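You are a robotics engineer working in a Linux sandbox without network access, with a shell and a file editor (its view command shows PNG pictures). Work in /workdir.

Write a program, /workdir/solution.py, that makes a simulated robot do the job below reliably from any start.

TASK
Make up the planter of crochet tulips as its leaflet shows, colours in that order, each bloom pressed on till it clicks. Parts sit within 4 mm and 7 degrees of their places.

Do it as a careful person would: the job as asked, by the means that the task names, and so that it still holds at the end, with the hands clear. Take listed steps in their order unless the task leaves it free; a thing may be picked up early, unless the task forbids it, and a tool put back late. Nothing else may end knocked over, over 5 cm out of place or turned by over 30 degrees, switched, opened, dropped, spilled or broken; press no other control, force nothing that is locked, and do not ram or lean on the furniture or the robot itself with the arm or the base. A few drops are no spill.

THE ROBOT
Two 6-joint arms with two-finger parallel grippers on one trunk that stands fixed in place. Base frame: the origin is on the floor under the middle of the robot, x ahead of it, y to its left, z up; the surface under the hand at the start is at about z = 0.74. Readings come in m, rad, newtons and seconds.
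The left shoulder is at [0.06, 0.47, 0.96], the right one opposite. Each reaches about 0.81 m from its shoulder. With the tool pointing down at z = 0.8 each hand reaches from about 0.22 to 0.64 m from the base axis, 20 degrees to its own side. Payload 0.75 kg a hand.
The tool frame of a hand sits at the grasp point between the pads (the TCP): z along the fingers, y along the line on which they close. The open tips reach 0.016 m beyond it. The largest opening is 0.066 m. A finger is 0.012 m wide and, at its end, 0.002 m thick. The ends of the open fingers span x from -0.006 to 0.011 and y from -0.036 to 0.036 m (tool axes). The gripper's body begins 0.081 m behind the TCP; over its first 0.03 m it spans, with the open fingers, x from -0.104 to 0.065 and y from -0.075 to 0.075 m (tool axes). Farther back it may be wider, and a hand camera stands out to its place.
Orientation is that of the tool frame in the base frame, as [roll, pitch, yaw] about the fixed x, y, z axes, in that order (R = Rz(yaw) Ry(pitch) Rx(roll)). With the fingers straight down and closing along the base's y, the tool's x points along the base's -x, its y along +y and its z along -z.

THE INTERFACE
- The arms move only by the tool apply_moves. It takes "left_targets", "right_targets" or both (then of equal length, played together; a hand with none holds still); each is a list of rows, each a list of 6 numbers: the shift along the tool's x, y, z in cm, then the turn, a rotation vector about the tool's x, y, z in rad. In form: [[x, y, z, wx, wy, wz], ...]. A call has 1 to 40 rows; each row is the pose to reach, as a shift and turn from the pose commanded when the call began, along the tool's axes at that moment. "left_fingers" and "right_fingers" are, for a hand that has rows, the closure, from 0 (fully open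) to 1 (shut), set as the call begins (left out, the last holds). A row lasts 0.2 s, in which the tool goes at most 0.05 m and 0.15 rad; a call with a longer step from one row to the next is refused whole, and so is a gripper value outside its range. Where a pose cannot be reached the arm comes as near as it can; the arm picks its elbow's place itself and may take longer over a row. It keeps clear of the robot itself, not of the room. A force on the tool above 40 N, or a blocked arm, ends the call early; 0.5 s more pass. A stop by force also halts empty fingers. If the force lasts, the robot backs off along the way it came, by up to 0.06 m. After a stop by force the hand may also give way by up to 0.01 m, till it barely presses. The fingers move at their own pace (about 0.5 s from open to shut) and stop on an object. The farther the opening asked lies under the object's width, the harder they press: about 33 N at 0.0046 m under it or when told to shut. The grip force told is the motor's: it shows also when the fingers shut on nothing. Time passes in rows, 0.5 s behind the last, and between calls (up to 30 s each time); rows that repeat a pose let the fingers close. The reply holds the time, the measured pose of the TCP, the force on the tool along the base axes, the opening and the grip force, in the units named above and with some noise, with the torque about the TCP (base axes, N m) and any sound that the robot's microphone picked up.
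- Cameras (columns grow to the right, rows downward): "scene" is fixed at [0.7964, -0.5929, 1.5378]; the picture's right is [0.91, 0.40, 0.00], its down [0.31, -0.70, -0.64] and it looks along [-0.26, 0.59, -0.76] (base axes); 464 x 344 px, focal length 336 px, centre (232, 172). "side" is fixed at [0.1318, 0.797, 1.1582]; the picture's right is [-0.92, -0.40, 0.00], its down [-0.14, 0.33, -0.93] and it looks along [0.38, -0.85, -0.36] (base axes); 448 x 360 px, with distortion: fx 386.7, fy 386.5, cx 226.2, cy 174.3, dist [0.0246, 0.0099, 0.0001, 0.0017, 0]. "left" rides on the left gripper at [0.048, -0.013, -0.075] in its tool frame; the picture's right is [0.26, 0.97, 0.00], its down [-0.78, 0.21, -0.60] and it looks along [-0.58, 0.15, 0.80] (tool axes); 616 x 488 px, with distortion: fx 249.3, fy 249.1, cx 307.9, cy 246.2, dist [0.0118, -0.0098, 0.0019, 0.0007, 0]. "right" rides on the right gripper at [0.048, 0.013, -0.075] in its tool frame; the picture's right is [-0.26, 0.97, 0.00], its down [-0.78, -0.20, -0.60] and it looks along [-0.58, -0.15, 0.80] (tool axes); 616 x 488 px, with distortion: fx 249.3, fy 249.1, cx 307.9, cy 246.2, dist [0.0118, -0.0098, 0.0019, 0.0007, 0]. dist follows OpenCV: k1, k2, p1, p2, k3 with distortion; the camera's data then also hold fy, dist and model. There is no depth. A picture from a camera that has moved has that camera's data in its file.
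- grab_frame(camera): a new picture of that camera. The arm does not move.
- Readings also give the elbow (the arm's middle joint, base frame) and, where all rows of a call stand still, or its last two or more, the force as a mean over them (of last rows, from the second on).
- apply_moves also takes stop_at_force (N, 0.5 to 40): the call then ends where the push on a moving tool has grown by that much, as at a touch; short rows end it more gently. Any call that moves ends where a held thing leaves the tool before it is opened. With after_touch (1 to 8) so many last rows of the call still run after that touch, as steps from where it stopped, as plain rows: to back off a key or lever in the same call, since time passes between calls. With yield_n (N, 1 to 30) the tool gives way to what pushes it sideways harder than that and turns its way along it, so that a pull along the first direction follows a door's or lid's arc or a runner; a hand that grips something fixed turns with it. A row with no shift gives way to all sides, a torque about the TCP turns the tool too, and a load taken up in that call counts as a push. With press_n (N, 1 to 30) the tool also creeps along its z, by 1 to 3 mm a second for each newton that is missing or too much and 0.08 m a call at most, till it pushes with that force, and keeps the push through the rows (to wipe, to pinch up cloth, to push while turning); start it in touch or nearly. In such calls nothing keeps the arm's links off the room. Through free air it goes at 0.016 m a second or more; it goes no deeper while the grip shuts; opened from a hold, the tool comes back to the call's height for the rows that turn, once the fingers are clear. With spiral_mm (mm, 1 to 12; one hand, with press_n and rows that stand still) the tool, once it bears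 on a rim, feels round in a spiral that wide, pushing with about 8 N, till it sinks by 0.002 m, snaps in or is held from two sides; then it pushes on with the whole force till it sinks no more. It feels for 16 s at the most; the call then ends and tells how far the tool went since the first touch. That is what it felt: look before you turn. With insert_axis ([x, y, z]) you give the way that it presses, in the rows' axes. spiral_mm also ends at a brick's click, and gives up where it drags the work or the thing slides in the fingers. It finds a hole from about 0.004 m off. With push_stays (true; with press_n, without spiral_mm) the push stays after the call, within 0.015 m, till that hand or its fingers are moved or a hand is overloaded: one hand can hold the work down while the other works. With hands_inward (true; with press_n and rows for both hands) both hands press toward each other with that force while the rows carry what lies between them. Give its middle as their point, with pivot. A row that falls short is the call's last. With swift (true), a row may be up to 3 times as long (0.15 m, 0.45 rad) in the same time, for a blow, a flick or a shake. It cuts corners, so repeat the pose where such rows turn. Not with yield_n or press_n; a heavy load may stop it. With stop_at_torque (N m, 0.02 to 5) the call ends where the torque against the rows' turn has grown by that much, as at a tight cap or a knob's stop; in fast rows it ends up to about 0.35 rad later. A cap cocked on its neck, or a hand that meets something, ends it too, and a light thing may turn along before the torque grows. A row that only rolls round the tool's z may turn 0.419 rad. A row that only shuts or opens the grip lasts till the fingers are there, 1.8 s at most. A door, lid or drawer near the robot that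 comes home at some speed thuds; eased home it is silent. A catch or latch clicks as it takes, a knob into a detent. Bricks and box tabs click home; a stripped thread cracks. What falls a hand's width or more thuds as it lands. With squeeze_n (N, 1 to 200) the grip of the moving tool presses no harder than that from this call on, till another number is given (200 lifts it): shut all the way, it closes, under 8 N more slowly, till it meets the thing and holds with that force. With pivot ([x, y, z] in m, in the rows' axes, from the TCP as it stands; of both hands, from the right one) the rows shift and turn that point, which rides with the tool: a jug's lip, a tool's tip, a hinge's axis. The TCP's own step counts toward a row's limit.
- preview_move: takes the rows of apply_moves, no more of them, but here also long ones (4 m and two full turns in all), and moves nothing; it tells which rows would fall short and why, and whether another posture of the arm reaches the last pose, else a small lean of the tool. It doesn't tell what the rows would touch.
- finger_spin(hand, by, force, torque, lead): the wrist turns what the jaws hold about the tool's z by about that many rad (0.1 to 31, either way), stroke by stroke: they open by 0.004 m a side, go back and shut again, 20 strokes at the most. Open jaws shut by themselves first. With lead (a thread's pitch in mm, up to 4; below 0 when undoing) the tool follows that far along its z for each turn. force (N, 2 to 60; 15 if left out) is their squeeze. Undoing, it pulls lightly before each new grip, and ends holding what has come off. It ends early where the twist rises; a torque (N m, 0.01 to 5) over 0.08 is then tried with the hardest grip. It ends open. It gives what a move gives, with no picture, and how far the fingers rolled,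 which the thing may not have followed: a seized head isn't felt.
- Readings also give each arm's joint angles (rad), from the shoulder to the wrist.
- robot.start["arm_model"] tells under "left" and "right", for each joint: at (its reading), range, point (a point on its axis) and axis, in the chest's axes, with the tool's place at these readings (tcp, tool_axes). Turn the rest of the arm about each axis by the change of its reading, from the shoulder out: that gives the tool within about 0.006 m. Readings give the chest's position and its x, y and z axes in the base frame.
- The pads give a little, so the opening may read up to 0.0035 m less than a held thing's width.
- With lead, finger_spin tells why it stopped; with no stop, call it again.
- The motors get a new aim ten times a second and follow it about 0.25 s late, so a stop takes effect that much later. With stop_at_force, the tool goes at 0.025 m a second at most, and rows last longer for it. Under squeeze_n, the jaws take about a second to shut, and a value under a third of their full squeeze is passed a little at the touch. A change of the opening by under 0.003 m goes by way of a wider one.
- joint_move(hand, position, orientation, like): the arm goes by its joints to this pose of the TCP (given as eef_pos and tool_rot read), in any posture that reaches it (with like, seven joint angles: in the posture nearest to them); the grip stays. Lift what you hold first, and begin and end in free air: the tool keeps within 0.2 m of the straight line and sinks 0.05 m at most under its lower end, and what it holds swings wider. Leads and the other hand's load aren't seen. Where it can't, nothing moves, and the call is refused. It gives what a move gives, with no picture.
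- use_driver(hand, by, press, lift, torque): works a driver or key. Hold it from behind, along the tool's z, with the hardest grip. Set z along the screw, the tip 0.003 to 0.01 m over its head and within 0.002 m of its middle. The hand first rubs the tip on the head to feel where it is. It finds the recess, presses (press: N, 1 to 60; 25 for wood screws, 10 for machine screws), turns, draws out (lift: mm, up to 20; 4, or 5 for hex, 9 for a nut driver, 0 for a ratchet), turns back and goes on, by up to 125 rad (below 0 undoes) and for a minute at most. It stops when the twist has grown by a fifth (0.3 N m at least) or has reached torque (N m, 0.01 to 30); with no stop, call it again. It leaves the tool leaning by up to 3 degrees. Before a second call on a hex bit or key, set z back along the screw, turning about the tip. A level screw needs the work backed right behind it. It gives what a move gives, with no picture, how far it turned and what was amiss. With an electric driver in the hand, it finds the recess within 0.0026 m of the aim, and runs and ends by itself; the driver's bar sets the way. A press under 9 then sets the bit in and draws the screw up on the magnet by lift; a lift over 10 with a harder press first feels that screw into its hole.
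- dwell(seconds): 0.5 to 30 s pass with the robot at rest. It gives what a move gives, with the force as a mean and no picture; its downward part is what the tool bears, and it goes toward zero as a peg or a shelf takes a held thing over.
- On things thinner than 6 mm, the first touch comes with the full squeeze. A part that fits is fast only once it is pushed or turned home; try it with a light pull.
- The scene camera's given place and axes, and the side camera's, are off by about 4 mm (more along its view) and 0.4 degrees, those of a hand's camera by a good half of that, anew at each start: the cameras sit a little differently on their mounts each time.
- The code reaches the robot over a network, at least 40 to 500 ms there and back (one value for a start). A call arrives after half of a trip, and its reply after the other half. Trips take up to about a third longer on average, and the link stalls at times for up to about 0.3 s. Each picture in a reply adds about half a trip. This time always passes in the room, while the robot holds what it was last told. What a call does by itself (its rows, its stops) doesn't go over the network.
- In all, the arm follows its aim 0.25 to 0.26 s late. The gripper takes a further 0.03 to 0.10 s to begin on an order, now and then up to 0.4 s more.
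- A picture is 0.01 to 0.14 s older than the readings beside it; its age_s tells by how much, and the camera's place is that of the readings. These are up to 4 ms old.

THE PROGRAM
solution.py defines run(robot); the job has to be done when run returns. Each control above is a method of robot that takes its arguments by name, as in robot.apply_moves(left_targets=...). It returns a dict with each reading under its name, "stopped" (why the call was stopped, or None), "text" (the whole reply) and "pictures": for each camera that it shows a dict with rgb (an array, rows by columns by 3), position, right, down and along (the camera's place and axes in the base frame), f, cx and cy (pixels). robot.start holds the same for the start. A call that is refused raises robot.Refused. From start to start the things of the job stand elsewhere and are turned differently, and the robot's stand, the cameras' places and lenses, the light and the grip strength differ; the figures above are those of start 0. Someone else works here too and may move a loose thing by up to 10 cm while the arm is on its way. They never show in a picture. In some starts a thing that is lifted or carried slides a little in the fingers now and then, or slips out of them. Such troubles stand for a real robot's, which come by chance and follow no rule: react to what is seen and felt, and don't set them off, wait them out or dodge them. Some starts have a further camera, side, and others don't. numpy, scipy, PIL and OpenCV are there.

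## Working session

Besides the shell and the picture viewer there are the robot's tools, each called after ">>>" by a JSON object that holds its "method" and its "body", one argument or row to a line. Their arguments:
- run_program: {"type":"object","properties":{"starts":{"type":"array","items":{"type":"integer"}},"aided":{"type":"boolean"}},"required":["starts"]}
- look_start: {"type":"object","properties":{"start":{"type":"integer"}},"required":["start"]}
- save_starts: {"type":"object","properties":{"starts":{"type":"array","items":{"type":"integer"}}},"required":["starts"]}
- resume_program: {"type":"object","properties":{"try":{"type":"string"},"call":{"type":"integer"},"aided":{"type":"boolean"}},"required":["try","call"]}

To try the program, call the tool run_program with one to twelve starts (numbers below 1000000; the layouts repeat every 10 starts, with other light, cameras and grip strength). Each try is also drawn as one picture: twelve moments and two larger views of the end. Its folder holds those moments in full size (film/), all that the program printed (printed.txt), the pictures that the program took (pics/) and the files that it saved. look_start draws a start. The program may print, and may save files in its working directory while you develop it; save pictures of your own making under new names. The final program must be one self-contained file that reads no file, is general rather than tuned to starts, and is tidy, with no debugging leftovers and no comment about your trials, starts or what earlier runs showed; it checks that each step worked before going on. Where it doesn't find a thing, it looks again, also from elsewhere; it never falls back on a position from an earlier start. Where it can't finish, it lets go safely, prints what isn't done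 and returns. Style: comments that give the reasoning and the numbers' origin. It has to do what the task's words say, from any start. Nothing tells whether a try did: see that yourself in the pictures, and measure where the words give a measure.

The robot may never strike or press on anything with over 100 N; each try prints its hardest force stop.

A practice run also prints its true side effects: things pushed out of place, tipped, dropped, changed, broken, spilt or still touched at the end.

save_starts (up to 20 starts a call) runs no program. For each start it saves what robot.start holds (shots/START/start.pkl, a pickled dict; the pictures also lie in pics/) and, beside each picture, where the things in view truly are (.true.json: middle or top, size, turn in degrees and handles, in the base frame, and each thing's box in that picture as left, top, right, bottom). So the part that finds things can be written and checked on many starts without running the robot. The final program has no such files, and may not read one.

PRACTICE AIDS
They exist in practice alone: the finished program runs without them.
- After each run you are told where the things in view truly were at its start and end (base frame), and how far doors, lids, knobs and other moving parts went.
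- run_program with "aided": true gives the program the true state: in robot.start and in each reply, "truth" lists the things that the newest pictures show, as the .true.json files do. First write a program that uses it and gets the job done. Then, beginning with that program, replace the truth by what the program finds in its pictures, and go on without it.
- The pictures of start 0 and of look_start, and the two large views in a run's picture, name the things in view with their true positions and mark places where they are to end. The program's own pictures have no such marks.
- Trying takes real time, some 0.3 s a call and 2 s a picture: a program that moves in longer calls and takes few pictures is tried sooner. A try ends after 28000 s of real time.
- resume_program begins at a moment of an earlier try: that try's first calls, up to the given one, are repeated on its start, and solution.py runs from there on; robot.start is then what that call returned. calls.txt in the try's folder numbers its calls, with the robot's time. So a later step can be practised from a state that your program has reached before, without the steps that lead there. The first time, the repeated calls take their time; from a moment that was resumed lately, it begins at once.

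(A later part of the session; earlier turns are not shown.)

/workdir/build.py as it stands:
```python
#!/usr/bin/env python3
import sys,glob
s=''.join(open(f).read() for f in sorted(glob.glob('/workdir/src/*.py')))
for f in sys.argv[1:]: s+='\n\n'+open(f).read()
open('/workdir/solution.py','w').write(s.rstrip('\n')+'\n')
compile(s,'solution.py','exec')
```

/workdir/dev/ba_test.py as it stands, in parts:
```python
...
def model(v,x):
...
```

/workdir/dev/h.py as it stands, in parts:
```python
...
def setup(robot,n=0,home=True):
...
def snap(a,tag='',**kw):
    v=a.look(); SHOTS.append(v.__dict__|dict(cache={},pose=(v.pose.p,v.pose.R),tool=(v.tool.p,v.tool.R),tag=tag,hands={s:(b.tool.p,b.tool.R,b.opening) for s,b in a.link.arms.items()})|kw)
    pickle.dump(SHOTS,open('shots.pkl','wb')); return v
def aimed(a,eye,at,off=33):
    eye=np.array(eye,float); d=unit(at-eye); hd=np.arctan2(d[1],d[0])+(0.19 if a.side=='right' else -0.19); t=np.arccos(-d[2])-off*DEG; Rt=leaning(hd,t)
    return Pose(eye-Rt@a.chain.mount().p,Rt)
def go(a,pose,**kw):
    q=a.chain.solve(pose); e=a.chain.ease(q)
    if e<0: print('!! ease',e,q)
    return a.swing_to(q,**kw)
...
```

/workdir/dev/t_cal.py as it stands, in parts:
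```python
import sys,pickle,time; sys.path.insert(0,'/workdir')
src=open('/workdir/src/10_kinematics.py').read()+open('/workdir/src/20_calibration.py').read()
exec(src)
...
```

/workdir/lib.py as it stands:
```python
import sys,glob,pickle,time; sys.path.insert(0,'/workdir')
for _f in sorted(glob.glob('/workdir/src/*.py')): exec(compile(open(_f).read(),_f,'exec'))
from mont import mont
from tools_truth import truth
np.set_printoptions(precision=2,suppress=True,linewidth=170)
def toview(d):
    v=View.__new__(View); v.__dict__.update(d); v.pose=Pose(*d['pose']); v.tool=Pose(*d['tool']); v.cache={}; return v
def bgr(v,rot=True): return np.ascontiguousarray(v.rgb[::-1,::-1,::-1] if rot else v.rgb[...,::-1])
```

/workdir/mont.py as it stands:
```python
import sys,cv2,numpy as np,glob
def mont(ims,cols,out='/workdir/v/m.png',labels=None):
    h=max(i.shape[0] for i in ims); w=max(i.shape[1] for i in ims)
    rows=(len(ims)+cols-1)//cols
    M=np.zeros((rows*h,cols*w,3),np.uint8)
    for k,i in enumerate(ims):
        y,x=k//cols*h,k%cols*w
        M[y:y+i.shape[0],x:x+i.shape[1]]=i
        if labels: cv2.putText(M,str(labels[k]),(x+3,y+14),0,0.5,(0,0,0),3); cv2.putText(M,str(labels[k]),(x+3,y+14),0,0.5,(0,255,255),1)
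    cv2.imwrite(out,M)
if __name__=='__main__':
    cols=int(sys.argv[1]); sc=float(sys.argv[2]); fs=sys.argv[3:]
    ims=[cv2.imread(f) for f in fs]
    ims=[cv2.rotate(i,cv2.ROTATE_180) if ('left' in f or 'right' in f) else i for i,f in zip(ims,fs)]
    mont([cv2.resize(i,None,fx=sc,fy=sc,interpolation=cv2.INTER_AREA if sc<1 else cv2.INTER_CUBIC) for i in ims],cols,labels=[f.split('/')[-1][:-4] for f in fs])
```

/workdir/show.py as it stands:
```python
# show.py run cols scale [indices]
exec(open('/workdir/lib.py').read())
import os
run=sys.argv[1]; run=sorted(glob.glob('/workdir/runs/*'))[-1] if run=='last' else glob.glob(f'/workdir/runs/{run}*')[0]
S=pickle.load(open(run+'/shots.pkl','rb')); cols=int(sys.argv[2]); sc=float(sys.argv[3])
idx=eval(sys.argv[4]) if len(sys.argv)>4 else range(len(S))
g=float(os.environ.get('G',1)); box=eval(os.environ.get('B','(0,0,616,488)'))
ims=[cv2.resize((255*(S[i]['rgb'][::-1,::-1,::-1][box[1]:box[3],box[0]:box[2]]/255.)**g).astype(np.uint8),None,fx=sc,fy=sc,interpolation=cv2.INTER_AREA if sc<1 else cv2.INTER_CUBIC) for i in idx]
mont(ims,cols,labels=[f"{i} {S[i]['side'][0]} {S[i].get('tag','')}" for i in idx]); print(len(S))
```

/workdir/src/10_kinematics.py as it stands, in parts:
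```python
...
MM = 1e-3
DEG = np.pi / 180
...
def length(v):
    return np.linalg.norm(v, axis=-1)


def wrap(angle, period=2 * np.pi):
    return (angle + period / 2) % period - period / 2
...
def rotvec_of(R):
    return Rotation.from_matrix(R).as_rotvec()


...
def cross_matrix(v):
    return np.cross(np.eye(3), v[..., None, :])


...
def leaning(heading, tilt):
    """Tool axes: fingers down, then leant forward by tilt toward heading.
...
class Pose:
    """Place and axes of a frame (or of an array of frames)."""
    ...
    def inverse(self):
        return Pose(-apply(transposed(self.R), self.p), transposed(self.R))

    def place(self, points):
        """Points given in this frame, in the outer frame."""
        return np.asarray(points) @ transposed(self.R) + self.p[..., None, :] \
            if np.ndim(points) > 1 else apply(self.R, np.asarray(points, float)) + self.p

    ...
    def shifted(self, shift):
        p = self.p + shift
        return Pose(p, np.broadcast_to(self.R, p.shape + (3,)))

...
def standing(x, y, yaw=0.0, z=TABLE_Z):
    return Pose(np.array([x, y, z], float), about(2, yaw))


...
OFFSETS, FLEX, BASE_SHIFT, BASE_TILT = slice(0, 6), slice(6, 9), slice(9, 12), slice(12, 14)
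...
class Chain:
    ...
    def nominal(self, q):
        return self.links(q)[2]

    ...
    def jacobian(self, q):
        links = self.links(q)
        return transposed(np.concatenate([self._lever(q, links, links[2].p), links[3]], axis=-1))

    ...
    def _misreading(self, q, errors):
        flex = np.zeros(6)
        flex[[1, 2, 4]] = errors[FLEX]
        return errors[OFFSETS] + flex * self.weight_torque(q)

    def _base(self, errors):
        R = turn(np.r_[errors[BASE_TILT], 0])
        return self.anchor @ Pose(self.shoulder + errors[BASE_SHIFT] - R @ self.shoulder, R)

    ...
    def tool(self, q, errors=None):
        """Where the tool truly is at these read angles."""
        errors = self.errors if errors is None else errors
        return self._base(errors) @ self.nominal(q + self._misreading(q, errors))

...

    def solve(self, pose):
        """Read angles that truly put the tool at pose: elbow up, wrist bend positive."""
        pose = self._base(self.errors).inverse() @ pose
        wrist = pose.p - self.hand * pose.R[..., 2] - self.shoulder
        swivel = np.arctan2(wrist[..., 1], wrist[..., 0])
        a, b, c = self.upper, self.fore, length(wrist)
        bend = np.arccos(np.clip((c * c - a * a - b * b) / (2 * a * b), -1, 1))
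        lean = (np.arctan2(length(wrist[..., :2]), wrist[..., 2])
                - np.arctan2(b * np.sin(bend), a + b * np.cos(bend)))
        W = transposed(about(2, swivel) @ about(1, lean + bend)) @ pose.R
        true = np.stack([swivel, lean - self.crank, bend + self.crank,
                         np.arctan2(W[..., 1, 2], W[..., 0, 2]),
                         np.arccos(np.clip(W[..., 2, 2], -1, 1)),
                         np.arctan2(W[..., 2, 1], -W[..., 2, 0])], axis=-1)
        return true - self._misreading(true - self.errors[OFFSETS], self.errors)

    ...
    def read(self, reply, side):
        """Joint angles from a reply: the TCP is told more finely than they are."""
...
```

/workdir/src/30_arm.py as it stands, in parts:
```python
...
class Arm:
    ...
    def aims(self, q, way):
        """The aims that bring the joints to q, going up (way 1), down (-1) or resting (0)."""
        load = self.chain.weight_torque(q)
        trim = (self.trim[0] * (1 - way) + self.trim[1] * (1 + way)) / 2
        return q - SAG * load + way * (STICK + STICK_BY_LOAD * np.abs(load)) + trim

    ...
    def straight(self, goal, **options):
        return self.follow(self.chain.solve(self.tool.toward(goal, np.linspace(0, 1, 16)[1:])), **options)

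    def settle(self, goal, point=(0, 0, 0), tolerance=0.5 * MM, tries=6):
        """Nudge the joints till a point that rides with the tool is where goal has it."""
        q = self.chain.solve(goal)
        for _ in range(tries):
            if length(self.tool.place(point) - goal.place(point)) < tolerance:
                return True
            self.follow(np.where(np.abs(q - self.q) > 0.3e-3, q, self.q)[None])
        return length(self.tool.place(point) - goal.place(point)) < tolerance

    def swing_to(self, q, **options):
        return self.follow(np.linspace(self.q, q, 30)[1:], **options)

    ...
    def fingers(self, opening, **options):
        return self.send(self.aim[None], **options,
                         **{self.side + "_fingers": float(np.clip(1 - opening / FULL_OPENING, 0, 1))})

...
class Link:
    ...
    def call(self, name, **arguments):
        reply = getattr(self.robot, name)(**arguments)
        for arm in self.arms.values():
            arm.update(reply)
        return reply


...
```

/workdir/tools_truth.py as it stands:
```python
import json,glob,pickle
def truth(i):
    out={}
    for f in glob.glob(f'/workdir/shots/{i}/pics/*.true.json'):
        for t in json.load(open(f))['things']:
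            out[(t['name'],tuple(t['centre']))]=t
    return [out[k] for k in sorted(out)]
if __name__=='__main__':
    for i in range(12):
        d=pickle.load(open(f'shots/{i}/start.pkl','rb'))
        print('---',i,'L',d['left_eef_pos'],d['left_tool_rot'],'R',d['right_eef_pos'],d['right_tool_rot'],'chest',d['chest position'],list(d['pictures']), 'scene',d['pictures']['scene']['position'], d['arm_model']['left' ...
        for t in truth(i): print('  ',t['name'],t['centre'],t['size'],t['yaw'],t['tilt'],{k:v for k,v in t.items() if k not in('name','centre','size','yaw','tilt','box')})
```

>>> {"method": "run_program", "body": {
  "starts": [0],
  "aided": true
}}

```text
start 0: the program ran to its end; ended at 121 s after 85 calls; force stops 0; side effects: none; picture: runs/012_start0/film.png
truly, at the start (base frame, m): clay planter middle [0.561, -0.029, 0.763], turned -94.0 degrees; soil pad middle [0.449, -0.032, 0.766], turned -95.0 degrees; tulip stem middle [0.484, 0.173, 0.814], turned -87.0 degrees; leaf pair middle [0.385, 0.372, 0.776], turned 102.0 degrees; tulip stem middle [0.524, 0.174, 0.814], turned -87.0 degrees; leaf pair middle [0.629, 0.311, 0.776], turned 122.0 degrees; tulip stem middle [0.57, 0.175, 0.814], turned -87.0 degrees; leaf pair middle [0.752, 0.285, 0.776], turned -144.0 degrees; tulip stem middle [0.608, 0.178, 0.814], turned -87.0 degrees; leaf pair middle [0.435, 0.265, 0.776], turned -83.0 degrees; tulip stem middle [0.651, 0.177, 0.814], turned -87.0 degrees; leaf pair middle [0.543, 0.359, 0.776], turned -13.0 degrees; crochet toadstool middle [0.364, 0.159, 0.769], turned 75.0 degrees; tulip bloom middle [0.646, -0.225, 0.76], turned 17.0 degrees; tulip bloom middle [0.481, -0.249, 0.76], turned 111.0 degrees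; tulip bloom middle [0.545, -0.308, 0.76], turned 111.0 degrees
truly, at the end (base frame, m): clay planter middle [0.561, -0.029, 0.763], turned -94.0 degrees; soil pad middle [0.449, -0.032, 0.766], turned -95.0 degrees; tulip stem middle [0.484, 0.173, 0.814], turned -87.0 degrees; leaf pair middle [0.385, 0.372, 0.776], turned 102.0 degrees; tulip stem middle [0.524, 0.174, 0.814], turned -87.0 degrees; leaf pair middle [0.629, 0.311, 0.776], turned 122.0 degrees; tulip stem middle [0.57, 0.175, 0.814], turned -87.0 degrees; leaf pair middle [0.752, 0.285, 0.776], turned -144.0 degrees; tulip stem middle [0.608, 0.178, 0.814], turned -87.0 degrees; leaf pair middle [0.435, 0.265, 0.776], turned -83.0 degrees; tulip stem middle [0.651, 0.177, 0.814], turned -87.0 degrees; leaf pair middle [0.543, 0.359, 0.776], turned -13.0 degrees; crochet toadstool middle [0.364, 0.159, 0.769], turned 75.0 degrees; tulip bloom middle [0.646, -0.225, 0.76], turned 17.0 degrees; tulip bloom middle [0.481, -0.249, 0.76], turned 111.0 degrees; tulip bloom middle [0.545, -0.308, 0.76], turned 111.0 degrees
AB
[[ -1  -2   0  -4  -2  -1   2  -1   1  -1]
 [  6   7   8  10   0   5   7   9   4   5]
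 [ 10   9   2  -2  10   3   1   2   0   4]
 [ -2  -2  -5   2   1  -7  -3  -3  -9   0]
 [-10  -6   0   2  -1   4   7   5   7  -2]
 [ -5  -6   4  -6  -1   1   5   2   8  -3]]
jump
[[ -2  -1  -2  -3   0   0]
 [ -5  -8 -14 -12 -11 -11]
 [-12 -11  -6  -8 -10  -8]
 [ -1  -4   0   4  -4  -7]
 [  2   1  -5  -2  -2  -2]
 [ -8  -8  -5 -12  -7  -4]]
steps
[[ 0  0  0  0  0  0  0  0  0  0  0  0]
 [ 8  8  8  9  9  9 10 10 11 11 11 10]
 [ 1  1  1  2  2  2  3  6  6  6  6  8]
 [-2 -2 -2  2  1  1  0  0  0  0 -8 -2]
 [ 2  1  2  4  4  4  7  3  3  3  4  0]
 [ 3  3  3  3  3  3 11 11 11 11 24 24]]
z 0.3mm
[[  0   0   0   0   0   0   0   0   0   0   0   0   0   0   0   0   0   0   0   0   0   0   0   0]
 [ 10  10  10  11  11  11  11  11  13  13  14  15  15  16  19  19  19  19  20  20  21  21  21  22]
 [  8   9   9  10  10  11  11  12  11  11  11  11  11  11  11  11  10  11  10  10   9  10  10  10]
 [ -1  -1   0   0   0   0   0   1   1   1   1   1   1   1   2   2   1   1   1   1   1   1   1   1]
 [  0  -1  -3  -4  -3  -5  -5  -5  -5  -5  -7  -7  -8  -8  -8  -9 -10 -10 -13 -12 -12 -12 -13 -12]
 [  1   1   1   1   1   1   1   0   0   0   0   0  -2  -2  -2  -2  -2  -2  -2  -2  -2  -2  -2  -2]]
y 0.3mm
[[  0   0   0   0   0   0   1   1   2   2   2   3   6   6   8   9  10  10  10  10  12  12  13  13]
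 [ 22  23  23  24  24  24  25  25  25  25  25  26  26  26  26  26  26  26  26  27  27  27  27  27]
 [ 10   9  10  10   9   9   9   9   9   9   9   9   9   9   9   9   9   9   9   9   9   9  10  10]
 [  1   1   1   1   1   0   0   0  -2  -2  -2  -2  -4  -4  -5  -6  -7  -7  -8  -8  -9  -9  -9  -9]
 [-13 -12 -14 -14 -14 -14 -14 -14 -13 -14 -14 -14 -14 -14 -14 -14 -14 -14 -14 -14 -14 -15 -15 -15]
 [ -2  -2  -2  -2  -2  -1  -1  -1   2   2   3   3   8   8  10  11  13  13  14  14  17  17  17  17]]
```

```bash
cd /workdir && cat > dev/e7.py <<'E'
def run(robot):
    link,L,R=setup(robot); log=[]
    g=Pose(np.array([0.48,0.15,0.97]),leaning(-0.6,0.5)); go(L,g)
    a0=L.q.copy(); T0=L.tool
    def rec(tag,f,n,ramp=np.zeros(6)):
        Q=[]
        for i in range(n):
            f(i); T=T0.inverse()@L.tool; Q.append(np.r_[T.p/MM,rotvec_of(T.R)*1e3]-ramp*i)
        Q=np.array(Q); Q-=Q[2:].mean(0); print(tag,'std',Q[2:].std(0)); print((Q.T*[[10],[10],[10],[1],[1],[1]]).round(0).astype(int))
    def cart(*d):
        return L.link.call('apply_moves',left_targets=[list(map(float,x)) for x in d])
    z=np.array([0,0,1,0,0,0.]); y=np.array([0,1,0,0,0,0.]); w=np.array([0,0,0,0,0,1.]); u=np.array([0,0,0,0,1.,0])
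    shape=[-.5,-1,-1,-.7,-.4,-.2,-.1,0,0]
    rec('AB transl',lambda i:cart(*[s*3*(z+y) for s in shape]),9)
    rec('AB rot',lambda i:cart(*[s*.08*(w+u) for s in shape]),9)
    rec('AB tr+smallrot',lambda i:cart(*[s*(3*(z+y)+1e-3*w) for s in shape]),9)
    cart(-1*(z+y)); cart(1*(z+y))
    rec('ramp 2mm',lambda i:cart(.2*(z+y),.2*(z+y)),12,2*(z+y))
    rec('ramp 2mm+rot',lambda i:cart(.2*(z+y)+1e-3*u,.2*(z+y)+1e-3*u),12,2*(z+y)+u)
E
./build.py dev/h.py dev/e7.py
```

```text
(no output)
```

>>> {"method": "run_program", "body": {
  "starts": [0],
  "aided": true
}}

```text
start 0: the program ran to its end; ended at 112 s after 56 calls; force stops 0; side effects: none; picture: runs/013_start0/film.png
truly, at the start (base frame, m): clay planter middle [0.561, -0.029, 0.763], turned -94.0 degrees; soil pad middle [0.449, -0.032, 0.766], turned -95.0 degrees; tulip stem middle [0.484, 0.173, 0.814], turned -87.0 degrees; leaf pair middle [0.385, 0.372, 0.776], turned 102.0 degrees; tulip stem middle [0.524, 0.174, 0.814], turned -87.0 degrees; leaf pair middle [0.629, 0.311, 0.776], turned 122.0 degrees; tulip stem middle [0.57, 0.175, 0.814], turned -87.0 degrees; leaf pair middle [0.752, 0.285, 0.776], turned -144.0 degrees; tulip stem middle [0.608, 0.178, 0.814], turned -87.0 degrees; leaf pair middle [0.435, 0.265, 0.776], turned -83.0 degrees; tulip stem middle [0.651, 0.177, 0.814], turned -87.0 degrees; leaf pair middle [0.543, 0.359, 0.776], turned -13.0 degrees; crochet toadstool middle [0.364, 0.159, 0.769], turned 75.0 degrees; tulip bloom middle [0.646, -0.225, 0.76], turned 17.0 degrees; tulip bloom middle [0.481, -0.249, 0.76], turned 111.0 degrees; tulip bloom middle [0.545, -0.308, 0.76], turned 111.0 degrees
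truly, at the end (base frame, m): clay planter middle [0.561, -0.029, 0.763], turned -94.0 degrees; soil pad middle [0.449, -0.032, 0.766], turned -95.0 degrees; tulip stem middle [0.484, 0.173, 0.814], turned -87.0 degrees; leaf pair middle [0.385, 0.372, 0.776], turned 102.0 degrees; tulip stem middle [0.524, 0.174, 0.814], turned -87.0 degrees; leaf pair middle [0.629, 0.311, 0.776], turned 122.0 degrees; tulip stem middle [0.57, 0.175, 0.814], turned -87.0 degrees; leaf pair middle [0.752, 0.285, 0.776], turned -144.0 degrees; tulip stem middle [0.608, 0.178, 0.814], turned -87.0 degrees; leaf pair middle [0.435, 0.265, 0.776], turned -83.0 degrees; tulip stem middle [0.651, 0.177, 0.814], turned -87.0 degrees; leaf pair middle [0.543, 0.359, 0.776], turned -13.0 degrees; crochet toadstool middle [0.364, 0.159, 0.769], turned 75.0 degrees; tulip bloom middle [0.646, -0.225, 0.76], turned 17.0 degrees; tulip bloom middle [0.481, -0.249, 0.76], turned 111.0 degrees; tulip bloom middle [0.545, -0.308, 0.76], turned 111.0 degrees
AB transl std [0.56 0.25 0.81 0.23 2.36 0.58]
[[ -2  11  11  -2  -5  -3  -7   3   2]
 [ -5   7   5  -1  -1  -1  -1   3  -2]
 [  5  21  12   1  -7 -12  -3  11  -2]
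 [  0   0   0   0   0   0   0   0   0]
 [ -3   3   4  -2  -2  -1  -2   1   2]
 [ -1  -1   1   1  -1   0   0   0  -1]]
AB rot std [0.43 0.3  0.26 1.33 3.15 1.83]
[[ 4  6 -1  4 -7 -5  5  4  0]
 [-9 -7  4 -2  0  2 -4  4 -3]
 [-6 -1  2 -5 -1 -1  0  4  1]
 [ 5  3 -1  1  1  0  1 -3  1]
 [ 0  5 -5  2  2  1  3 -4  2]
 [ 3  4  1  2 -3 -1  3  1 -1]]
AB tr+smallrot std [0.41 0.53 0.71 0.22 1.5  0.59]
[[  6   2   0  -6  -6   3   6   0   3]
 [  9  -7  -1  -6   4   2  -1   9  -7]
 [  1   2   2 -11  -9  -1  11   2   5]
 [  0   0   0   0   0   0   0   0   0]
 [  1   1   1  -2  -2   1   2   0   0]
 [  0  -1   0  -1   1   0   0   0   1]]
ramp 2mm std [1.05 0.32 0.91 0.88 2.91 0.4 ]
[[-13 -19 -13 -12 -11  -8  -4   5   7   6  14  17]
 [  8   5   2   0  -2   4  -2  -1  -3  -5   1   6]
 [ -6 -13 -10 -10 -13  -4  -5   6   5   6  13  12]
 [ -1  -1  -1  -1   0  -1   0   0   1   1   1   1]
 [ -2  -5  -3  -3  -3  -3  -1   2   2   1   4   4]
 [  0   0   0   0   0   0   0   1   0  -1   1   0]]
ramp 2mm+rot std [0.58 0.59 0.4  2.47 2.15 1.34]
[[ -5  -1  -5 -10  -2  -9   3   6   3   3   5   6]
 [ -1  -1  -5   8   8  -1   5   0  -3 -12   2  -1]
 [  2   5  -2  -8   2   4   6   0  -3  -2  -3   5]
 [  0   0   1   1   1  -1  -3  -2  -2  -1  -2   7]
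 [  1   2   0  -3  -1   0   4   4   1  -1  -2  -2]
 [ -1  -1   0  -1  -3  -1   1   1   1   2   0   0]]
```

```bash
cd /workdir
python3 - <<'E'
s=open('src/30_arm.py').read()
i=s.index('    def settle('); j=s.index('    def swing_to(')
s=s[:i]+'''    def shift_for(self, point, goal):
        """The shift of the aim, without any turn, that takes a point of the tool to goal.

        Each joint is taken as a hinge with play: it stays put till its aim has
        left the friction band. The band is taken narrow so as to fall short.
        """
        low, rest, high = (self.aims(self.q, way) for way in (-0.8, 0, 0.8))
        low, high = np.minimum(low, self.aim), np.maximum(high, self.aim)
        J = self.chain.jacobian(self.q)
        by_shift = np.linalg.inv(self.chain.jacobian(self.aim))[:, :3]
        J = self.chain.jacobian(self.q + self.chain.errors[OFFSETS])
        at_point = J[:3] - cross_matrix(self.tool.R @ np.asarray(point, float)) @ J[3:]
        wanted, shift = goal - self.tool.place(point), np.zeros(3)
        for _ in range(60):
            aim = self.aim + by_shift @ shift
            shift += 0.6 * (wanted - at_point @ (aim - np.clip(aim, low, high)))
        return shift

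    def slide(self, shift, stride=0.004, **options):
        """Shift the aim without any turn, which would add a jitter of some mrad."""
        rows = int(np.clip(np.ceil(length(shift) / stride), 2, 39))
        start = self.chain.nominal(self.aim)
        steps = np.r_[np.arange(1, rows + 1), rows][:, None] / rows * (shift @ start.R)
        reply = self.link.call("apply_moves", **options, **{
            self.side + "_targets": np.c_[steps * 100, np.zeros_like(steps)].tolist()})
        self.aim = self.chain.solve_nominal(start.shifted(shift))
        return reply

    def settle(self, goal, point=(0, 0, 0), tolerance=0.5 * MM, tries=6):
        """Nudge the arm till a point that rides with the tool is at goal."""
        for _ in range(tries):
            if length(self.tool.place(point) - goal) < tolerance:
                return True
            self.slide(self.shift_for(point, goal))
        return length(self.tool.place(point) - goal) < tolerance

'''+s[j:]
open('src/30_arm.py','w').write(s)
s=open('src/10_kinematics.py').read()
s=s.replace('''    def solve(self, pose):
        """Read angles that truly put the tool at pose: elbow up, wrist bend positive."""
        pose = self._base(self.errors).inverse() @ pose
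        wrist''','''    def solve(self, pose):
        """Read angles that truly put the tool at pose."""
        true = self.solve_nominal(self._base(self.errors).inverse() @ pose)
        return true - self._misreading(true - self.errors[OFFSETS], self.errors)

    def solve_nominal(self, pose):
        """The faultless arm's posture for a pose: elbow up, wrist bend positive."""
        wrist''')
s=s.replace('''        true = np.stack([swivel, lean''','''        return np.stack([swivel, lean''').replace('''axis=-1)
        return true - self._misreading(true - self.errors[OFFSETS], self.errors)

    def ease''','''axis=-1)

    def ease''')
open('src/10_kinematics.py','w').write(s)
E
cat >> dev/h.py <<'E'
def P(x,y,z,hd,t): return Pose(np.array([x,y,z],float),leaning(hd*DEG,t*DEG))
def put(a,g,tol=0.6,**kw):
    e=a.chain.ease(a.chain.solve(g))
    if e<0: print('!! ease',e,a.chain.solve(g))
    r=a.straight(g,stride=kw.pop('stride',0.01),**kw)
    if tol: a.settle(g.p,tolerance=tol*MM)
    return r
def st(a,tag=''):
    print(tag,'p',(a.tool.p/MM).round(1),'F',a.force,'open %.1f grip %.1f'%(a.opening/MM,a.grip_force),'lag',((a.aim-a.aims(a.q,0))*1e3).round())
def sounds(r): return [l for l in r['text'].split('\n') if not any(l.startswith(k) for k in('left','right','chest','time_s','truth'))]
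def tr(link,*names):
    r=link.robot.grab_frame(camera='scene')
    for x in r.get('truth',[]):
        if any(n in x['name'] for n in names): print('     ',x['name'],x['centre'],'yaw',x['yaw'],'tilt',x['tilt'],x['foot_top_z'])
E
cat > dev/e8.py <<'E'
def run(robot):
    link,L,R=setup(robot); rng=np.random.default_rng(0)
    for k in range(5):
        while 1:
            g=Pose(np.array([rng.uniform(.3,.6),rng.uniform(-0.05,.4),rng.uniform(.95,1.0)]),leaning(rng.uniform(-1,0),rng.uniform(.3,1.0)))
            if L.chain.ease(L.chain.solve(g))>0.1: break
        go(L,g); e=[length(L.tool.p-g.p)/MM]
        for i in range(4):
            L.settle(g.p,tolerance=0,tries=1); e.append(length(L.tool.p-g.p)/MM)
        d=[]
        for i in range(1,5):
            L.settle(g.p+[0,0,-0.004*i],tries=1); d.append(L.tool.p-g.p-[0,0,-0.004*i])
        print(np.array(e),'rot',rotvec_of(L.tool.R@g.R.T)/DEG,'down',(np.array(d)/MM).round(1).tolist())
    go(L,aimed(L,[0.50,0.24,0.97],np.array([0.55,-0.03,0.78])))
    pl=standing(0.561,-0.029,-94*DEG); w=pl.place([0,-0.034,0.037])
    g=P(*w,86,28); R.fingers(0.03); go(R,g.shifted([0,0,0.06])); put(R,g); snap(R,'at wall'); snap(L)
    print(sounds(R.fingers(0,squeeze_n=200))); st(R,'grip')
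    put(R,g.shifted([0,0,0.04]),tol=0); st(R,'lifted'); snap(L,'lifted'); snap(R); tr(link,'planter')
    put(R,g.shifted([0,-0.065,0.04]),tol=0); r=put(R,g.shifted([0,-0.065,0.0]),tol=0,stride=0.005); print(sounds(r)); st(R,'down')
    print(sounds(R.fingers(0.03))); put(R,g.shifted([0,-0.065,0.07]),tol=0); tr(link,'planter')
    g=P(0.449,-0.032,0.787,85,20); R.fingers(0.066); go(R,g.shifted([0,0,0.06])); put(R,g); snap(R,'at pad'); snap(L)
    print(sounds(R.fingers(0,squeeze_n=15))); st(R,'grip')
    put(R,g.shifted([0,0,0.07]),tol=0); st(R,'lifted'); snap(L,'lifted'); snap(R); tr(link,'pad','planter')
E
./build.py dev/h.py dev/e8.py
```

```text
(no output)
```

>>> {"method": "run_program", "body": {
  "starts": [0],
  "aided": true
}}

```text
start 0: the program crashed; ended at 118 s after 66 calls; force stops 1, the hardest at 40 N; side effects: tulip planter is still touched; picture: runs/014_start0/film.png
truly, at the start (base frame, m): clay planter middle [0.561, -0.029, 0.763], turned -94.0 degrees; soil pad middle [0.449, -0.032, 0.766], turned -95.0 degrees; tulip stem middle [0.484, 0.173, 0.814], turned -87.0 degrees; leaf pair middle [0.385, 0.372, 0.776], turned 102.0 degrees; tulip stem middle [0.524, 0.174, 0.814], turned -87.0 degrees; leaf pair middle [0.629, 0.311, 0.776], turned 122.0 degrees; tulip stem middle [0.57, 0.175, 0.814], turned -87.0 degrees; leaf pair middle [0.752, 0.285, 0.776], turned -144.0 degrees; tulip stem middle [0.608, 0.178, 0.814], turned -87.0 degrees; leaf pair middle [0.435, 0.265, 0.776], turned -83.0 degrees; tulip stem middle [0.651, 0.177, 0.814], turned -87.0 degrees; leaf pair middle [0.543, 0.359, 0.776], turned -13.0 degrees; crochet toadstool middle [0.364, 0.159, 0.769], turned 75.0 degrees; tulip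 bloom middle [0.646, -0.225, 0.76], turned 17.0 degrees; tulip bloom middle [0.481, -0.249, 0.76], turned 111.0 degrees; tulip bloom middle [0.545, -0.308, 0.76], turned 111.0 degrees
truly, at the end (base frame, m): clay planter middle [0.548, -0.094, 0.765], turned -93.0 degrees; soil pad middle [0.449, -0.032, 0.766], turned -95.0 degrees; tulip stem middle [0.484, 0.173, 0.814], turned -87.0 degrees; leaf pair middle [0.385, 0.372, 0.776], turned 102.0 degrees; tulip stem middle [0.524, 0.174, 0.814], turned -87.0 degrees; leaf pair middle [0.629, 0.311, 0.776], turned 122.0 degrees; tulip stem middle [0.57, 0.175, 0.814], turned -87.0 degrees; leaf pair middle [0.752, 0.285, 0.776], turned -144.0 degrees; tulip stem middle [0.608, 0.178, 0.814], turned -87.0 degrees; leaf pair middle [0.435, 0.265, 0.776], turned -83.0 degrees; tulip stem middle [0.651, 0.177, 0.814], turned -87.0 degrees; leaf pair middle [0.543, 0.359, 0.776], turned -13.0 degrees; crochet toadstool middle [0.364, 0.159, 0.769], turned 75.0 degrees; tulip bloom middle [0.646, -0.225, 0.76], turned 17.0 degrees; tulip bloom middle [0.481, -0.249, 0.76], turned 111.0 degrees; tulip bloom middle [0.545, -0.308, 0.76], turned 111.0 degrees
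[1.22 0.89 0.88 0.34 0.43] rot [-1.09 -1.05 -0.19] down [[0.8, -0.6, 3.0], [1.9, 0.4, -0.4], [0.8, -0.8, 0.9], [-0.4, -1.5, 0.2]]
[2.77 4.45 2.22 1.55 0.94] rot [ 0.17  0.24 -0.28] down [[0.9, -0.4, 2.7], [0.2, -0.8, 0.5], [-0.5, -0.5, -2.0], [-0.4, -0.5, -1.0]]
[2.03 0.53 0.35 0.27 0.21] rot [-0.28 -1.01  0.09] down [[-0.4, 0.1, -0.8], [-0.8, 0.0, -0.9], [-0.6, 0.6, -2.1], [-0.7, 0.9, -1.2]]
[2.14 0.87 0.35 0.88 0.94] rot [-0.95 -0.25 -0.37] down [[-0.3, -1.1, -1.7], [-0.3, 0.5, -1.1], [-0.3, 0.9, 0.1], [0.4, -0.3, 0.9]]
[2.61 0.8  1.26 0.88 1.05] rot [-0.15 -0.68  0.28] down [[-0.1, 0.5, -0.1], [0.4, -0.0, -1.0], [0.5, -0.2, -0.6], [-0.3, -0.8, -0.4]]
[]
grip p [528.8 -25.2 778.8] F [5.68 3.75 2.3 ] open 7.8 grip 32.8 lag [ 4.  7. 12.  4. -3. -5.]
lifted p [520.5 -34.1 781.9] F [ 13.5  10.3 -14.6] open 7.8 grip 32.7 lag [  1. -45.  -5.   1.   1.   1.]
      clay planter [0.553, -0.038, 0.765] yaw -94.0 tilt 3 [0.74, 0.79]
Traceback (most recent call last):
  File "solution.py", line 682, in run
    put(R,g.shifted([0,-0.065,0.04]),tol=0); r=put(R,g.shifted([0,-0.065,0.0]),tol=0,stride=0.005); print(sounds(r)); st(R,'down')
                                               ~~~^^^^^^^^^^^^^^^^^^^^^^^^^^^^^^^^^^^^^^^^^^^^^^^^
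  File "solution.py", line 652, in put
    r=a.straight(g,stride=kw.pop('stride',0.01),**kw)
  File "solution.py", line 544, in straight
    return self.follow(self.chain.solve(self.tool.toward(goal, np.linspace(0, 1, 16)[1:])), **options)
           ~~~~~~~~~~~^^^^^^^^^^^^^^^^^^^^^^^^^^^^^^^^^^^^^^^^^^^^^^^^^^^^^^^^^^^^^^^^^^^^^^^^^^^^^^^^
  File "solution.py", line 536, in follow
    reply = self.send(np.vstack([aims, aims[-1], aims[-1]] + [self.aims(path[-1], 0)] * relax), **options)
  File "solution.py", line 514, in send
    reply = self.link.call("apply_moves", **options, **{
  File "solution.py", line 609, in call
    reply = getattr(self.robot, name)(**arguments)
Refused: row 1 steps farther than a row can; nothing moved
```

```bash
cd /workdir && cat > dev/lay.py <<'E'
exec(open('/workdir/lib.py').read())
ims=[]
for n in range(10):
    T={}
    for i in (n,n+10):
        for t in truth(i): T[(t['name'],round(t['centre'][0],2),round(t['centre'][1],2))]=t
    im=np.full((430,560,3),255,np.uint8); px=lambda p:(int(280-(p[1]-0.08)*520),int(430-(p[0]-0.03)*520))
    for sy in (.47,-.47):
        for r,c in ((.595,(200,200,200)),(.77,(220,220,255))): cv2.circle(im,px((.06,sy)),int(r*520),c,1)
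    for x in np.arange(.2,.81,.1): cv2.putText(im,'%.1f'%x,(0,px((x,0))[1]),0,.35,(0,0,0))
    for y in np.arange(-.4,.61,.2): cv2.putText(im,'%.1f'%y,(px((0,y))[0]-8,425),0,.35,(0,0,0))
    for t in T.values():
        B=standing(*t['centre'][:2],t['yaw']*DEG); s=np.array(t['size'])/2
        col={'clay planter':(0,80,200),'soil pad':(20,40,80),'tulip stem':(0,0,0),'leaf pair':(0,160,0),'tulip bloom':(200,0,200),'crochet toadstool':(0,0,255)}[t['name']]
        cv2.polylines(im,[np.array([px(B.place([a*s[0],b*s[1],0])) for a,b in((1,1),(1,-1),(-1,-1),(-1,1))])],True,col,2)
        if t['name'] in('clay planter','soil pad'): print(n,t['name'],t['centre'][:2],t['yaw'],end=' | ')
    print(); ims.append(im)
mont(ims,4,labels=list(range(10)))
E
python3 dev/lay.py; python3 show.py last 3 0.8 >/dev/null; cp v/m.png v/m2.png; python3 dev/lay.py >/dev/null
```

```text
0 clay planter [0.561, -0.029] -94.0 | 0 soil pad [0.449, -0.032] -95.0 | 
1 clay planter [0.601, 0.064] 85.0 | 1 soil pad [0.485, 0.097] -96.0 | 
2 clay planter [0.444, 0.168] 176.0 | 2 soil pad [0.441, -0.073] 21.0 | 
3 clay planter [0.614, 0.125] -92.0 | 3 soil pad [0.444, 0.073] 88.0 | 
4 clay planter [0.573, 0.125] -84.0 | 4 soil pad [0.354, 0.069] -96.0 | 
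5 clay planter [0.59, -0.024] 88.0 | 5 soil pad [0.339, -0.002] 9.0 | 
6 clay planter [0.615, -0.139] -83.0 | 6 soil pad [0.486, -0.126] -97.0 | 
7 clay planter [0.566, -0.049] -90.0 | 7 soil pad [0.37, -0.101] 90.0 | 
8 clay planter [0.552, -0.06] 96.0 | 8 soil pad [0.445, 0.05] -90.0 | 
9 clay planter [0.565, 0.077] -91.0 | 9 soil pad [0.454, 0.103] -93.0 | 
```

View /workdir/v/m.png

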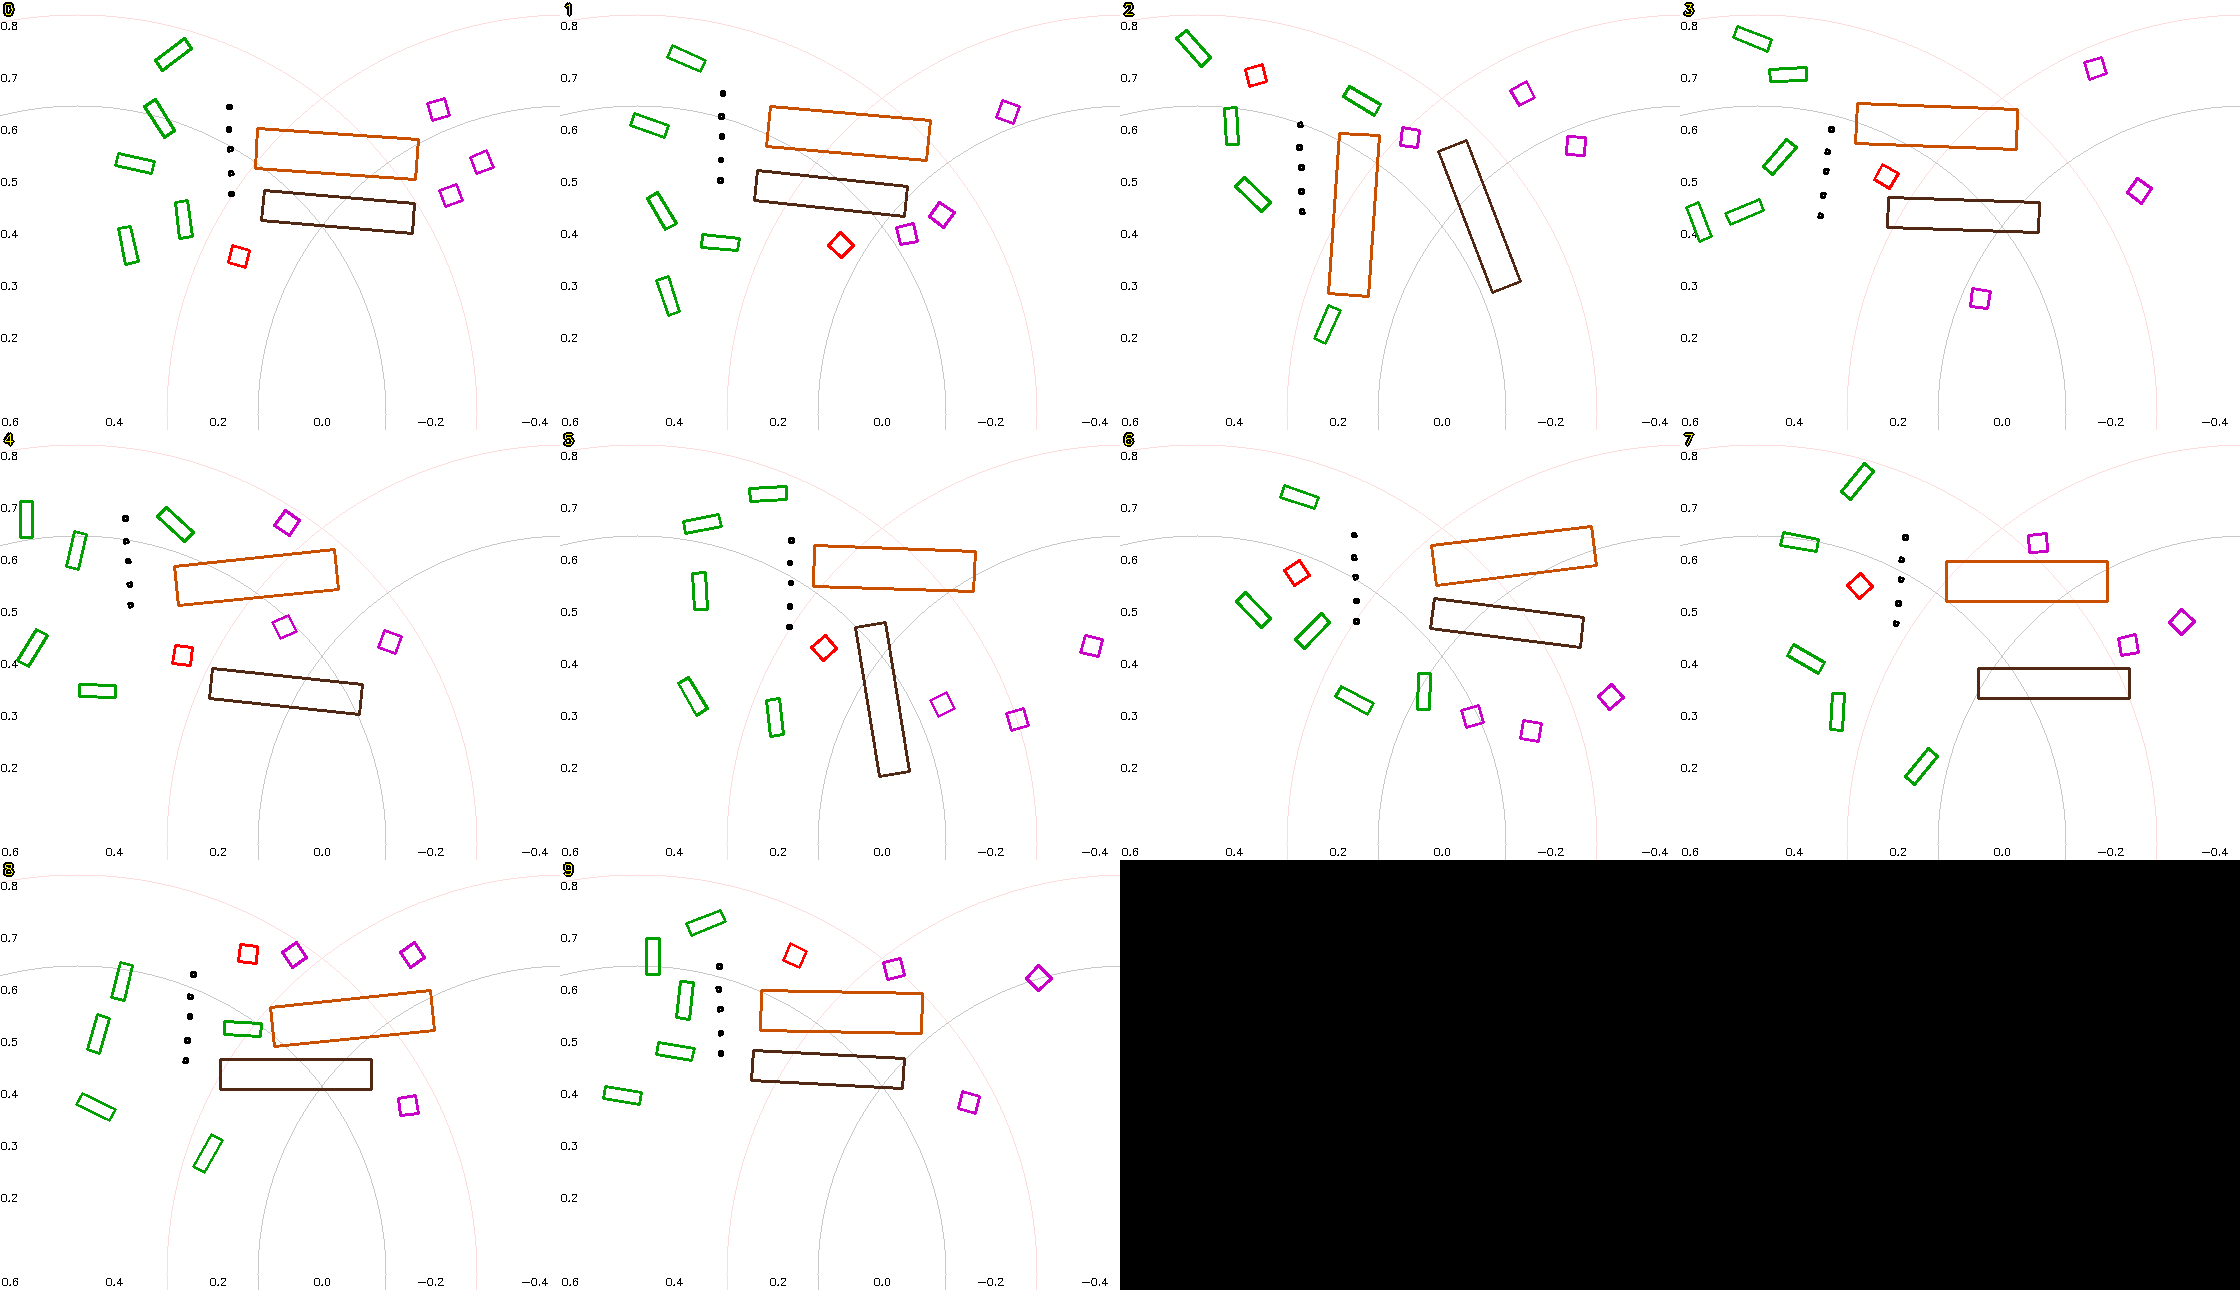

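View /workdir/v/m2.png

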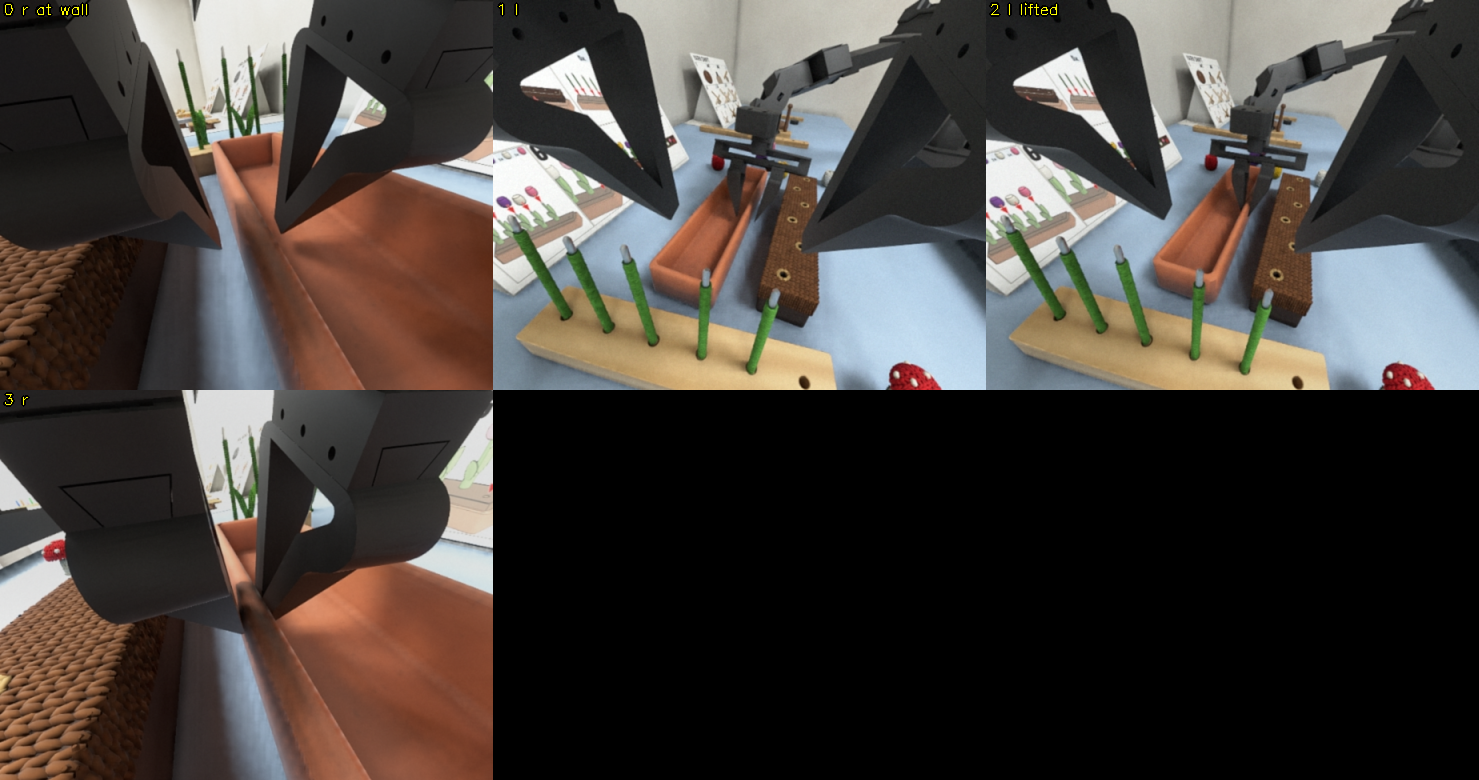

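```bash
cd /workdir
tail -8 runs/014_start0/calls.txt | cut -c1-400
```

```text
58 108.2 s grab_frame
59 108.7 s grab_frame
60 110.1 s apply_moves
61 112.6 s apply_moves
62 113.0 s grab_frame
63 113.5 s grab_frame
64 114.1 s grab_frame
65 117.1 s apply_moves
```

```bash
cd /workdir && cat >> dev/h.py <<'E'
_call=Link.call
def _logged(self,name,**k):
    r=_call(self,name,**k); s=sounds(r)
    if s or r['stopped']: print('   >>',name,r['stopped'],s)
    return r
Link.call=_logged
E
cat > dev/e9.py <<'E'
def run(robot):
    link,L,R=setup(robot)
    go(L,aimed(L,[0.53,0.25,0.99],np.array([0.53,-0.0,0.78])))
    pad=standing(0.449,-0.032,85*DEG); pl=standing(0.561,-0.029,86*DEG)
    G=P(-0.03,0,0.050,0,30)
    g=pad@G; go(R,g.shifted([0,0,0.06])); put(R,g); snap(R,'at pad'); snap(L)
    R.fingers(0,squeeze_n=20); st(R,'grip'); tr(link,'pad'); G=pad.inverse()@R.tool
    put(R,g.shifted([0,0,0.08]),tol=0); st(R,'lifted'); snap(L,'lifted'); tr(link,'pad')
    g=pl@G; put(R,g.shifted([0,0,0.08]),tol=0); put(R,g.shifted([0,0,0.055])); st(R,'over'); snap(L,'over'); snap(R); tr(link,'pad','planter')
    for h in (45,35,25,15,8,3,-2):
        R.settle(g.p+[0,0,h*MM],tries=1); st(R,'h%d'%h)
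    snap(L,'in'); tr(link,'pad','planter')
    R.fingers(0.066); st(R,'open'); tr(link,'pad','planter')
    put(R,g.shifted([0,0,0.08]),tol=0); snap(L,'left'); snap(R); tr(link,'pad','planter')
E
./build.py dev/h.py dev/e9.py
```

```text
(no output)
```

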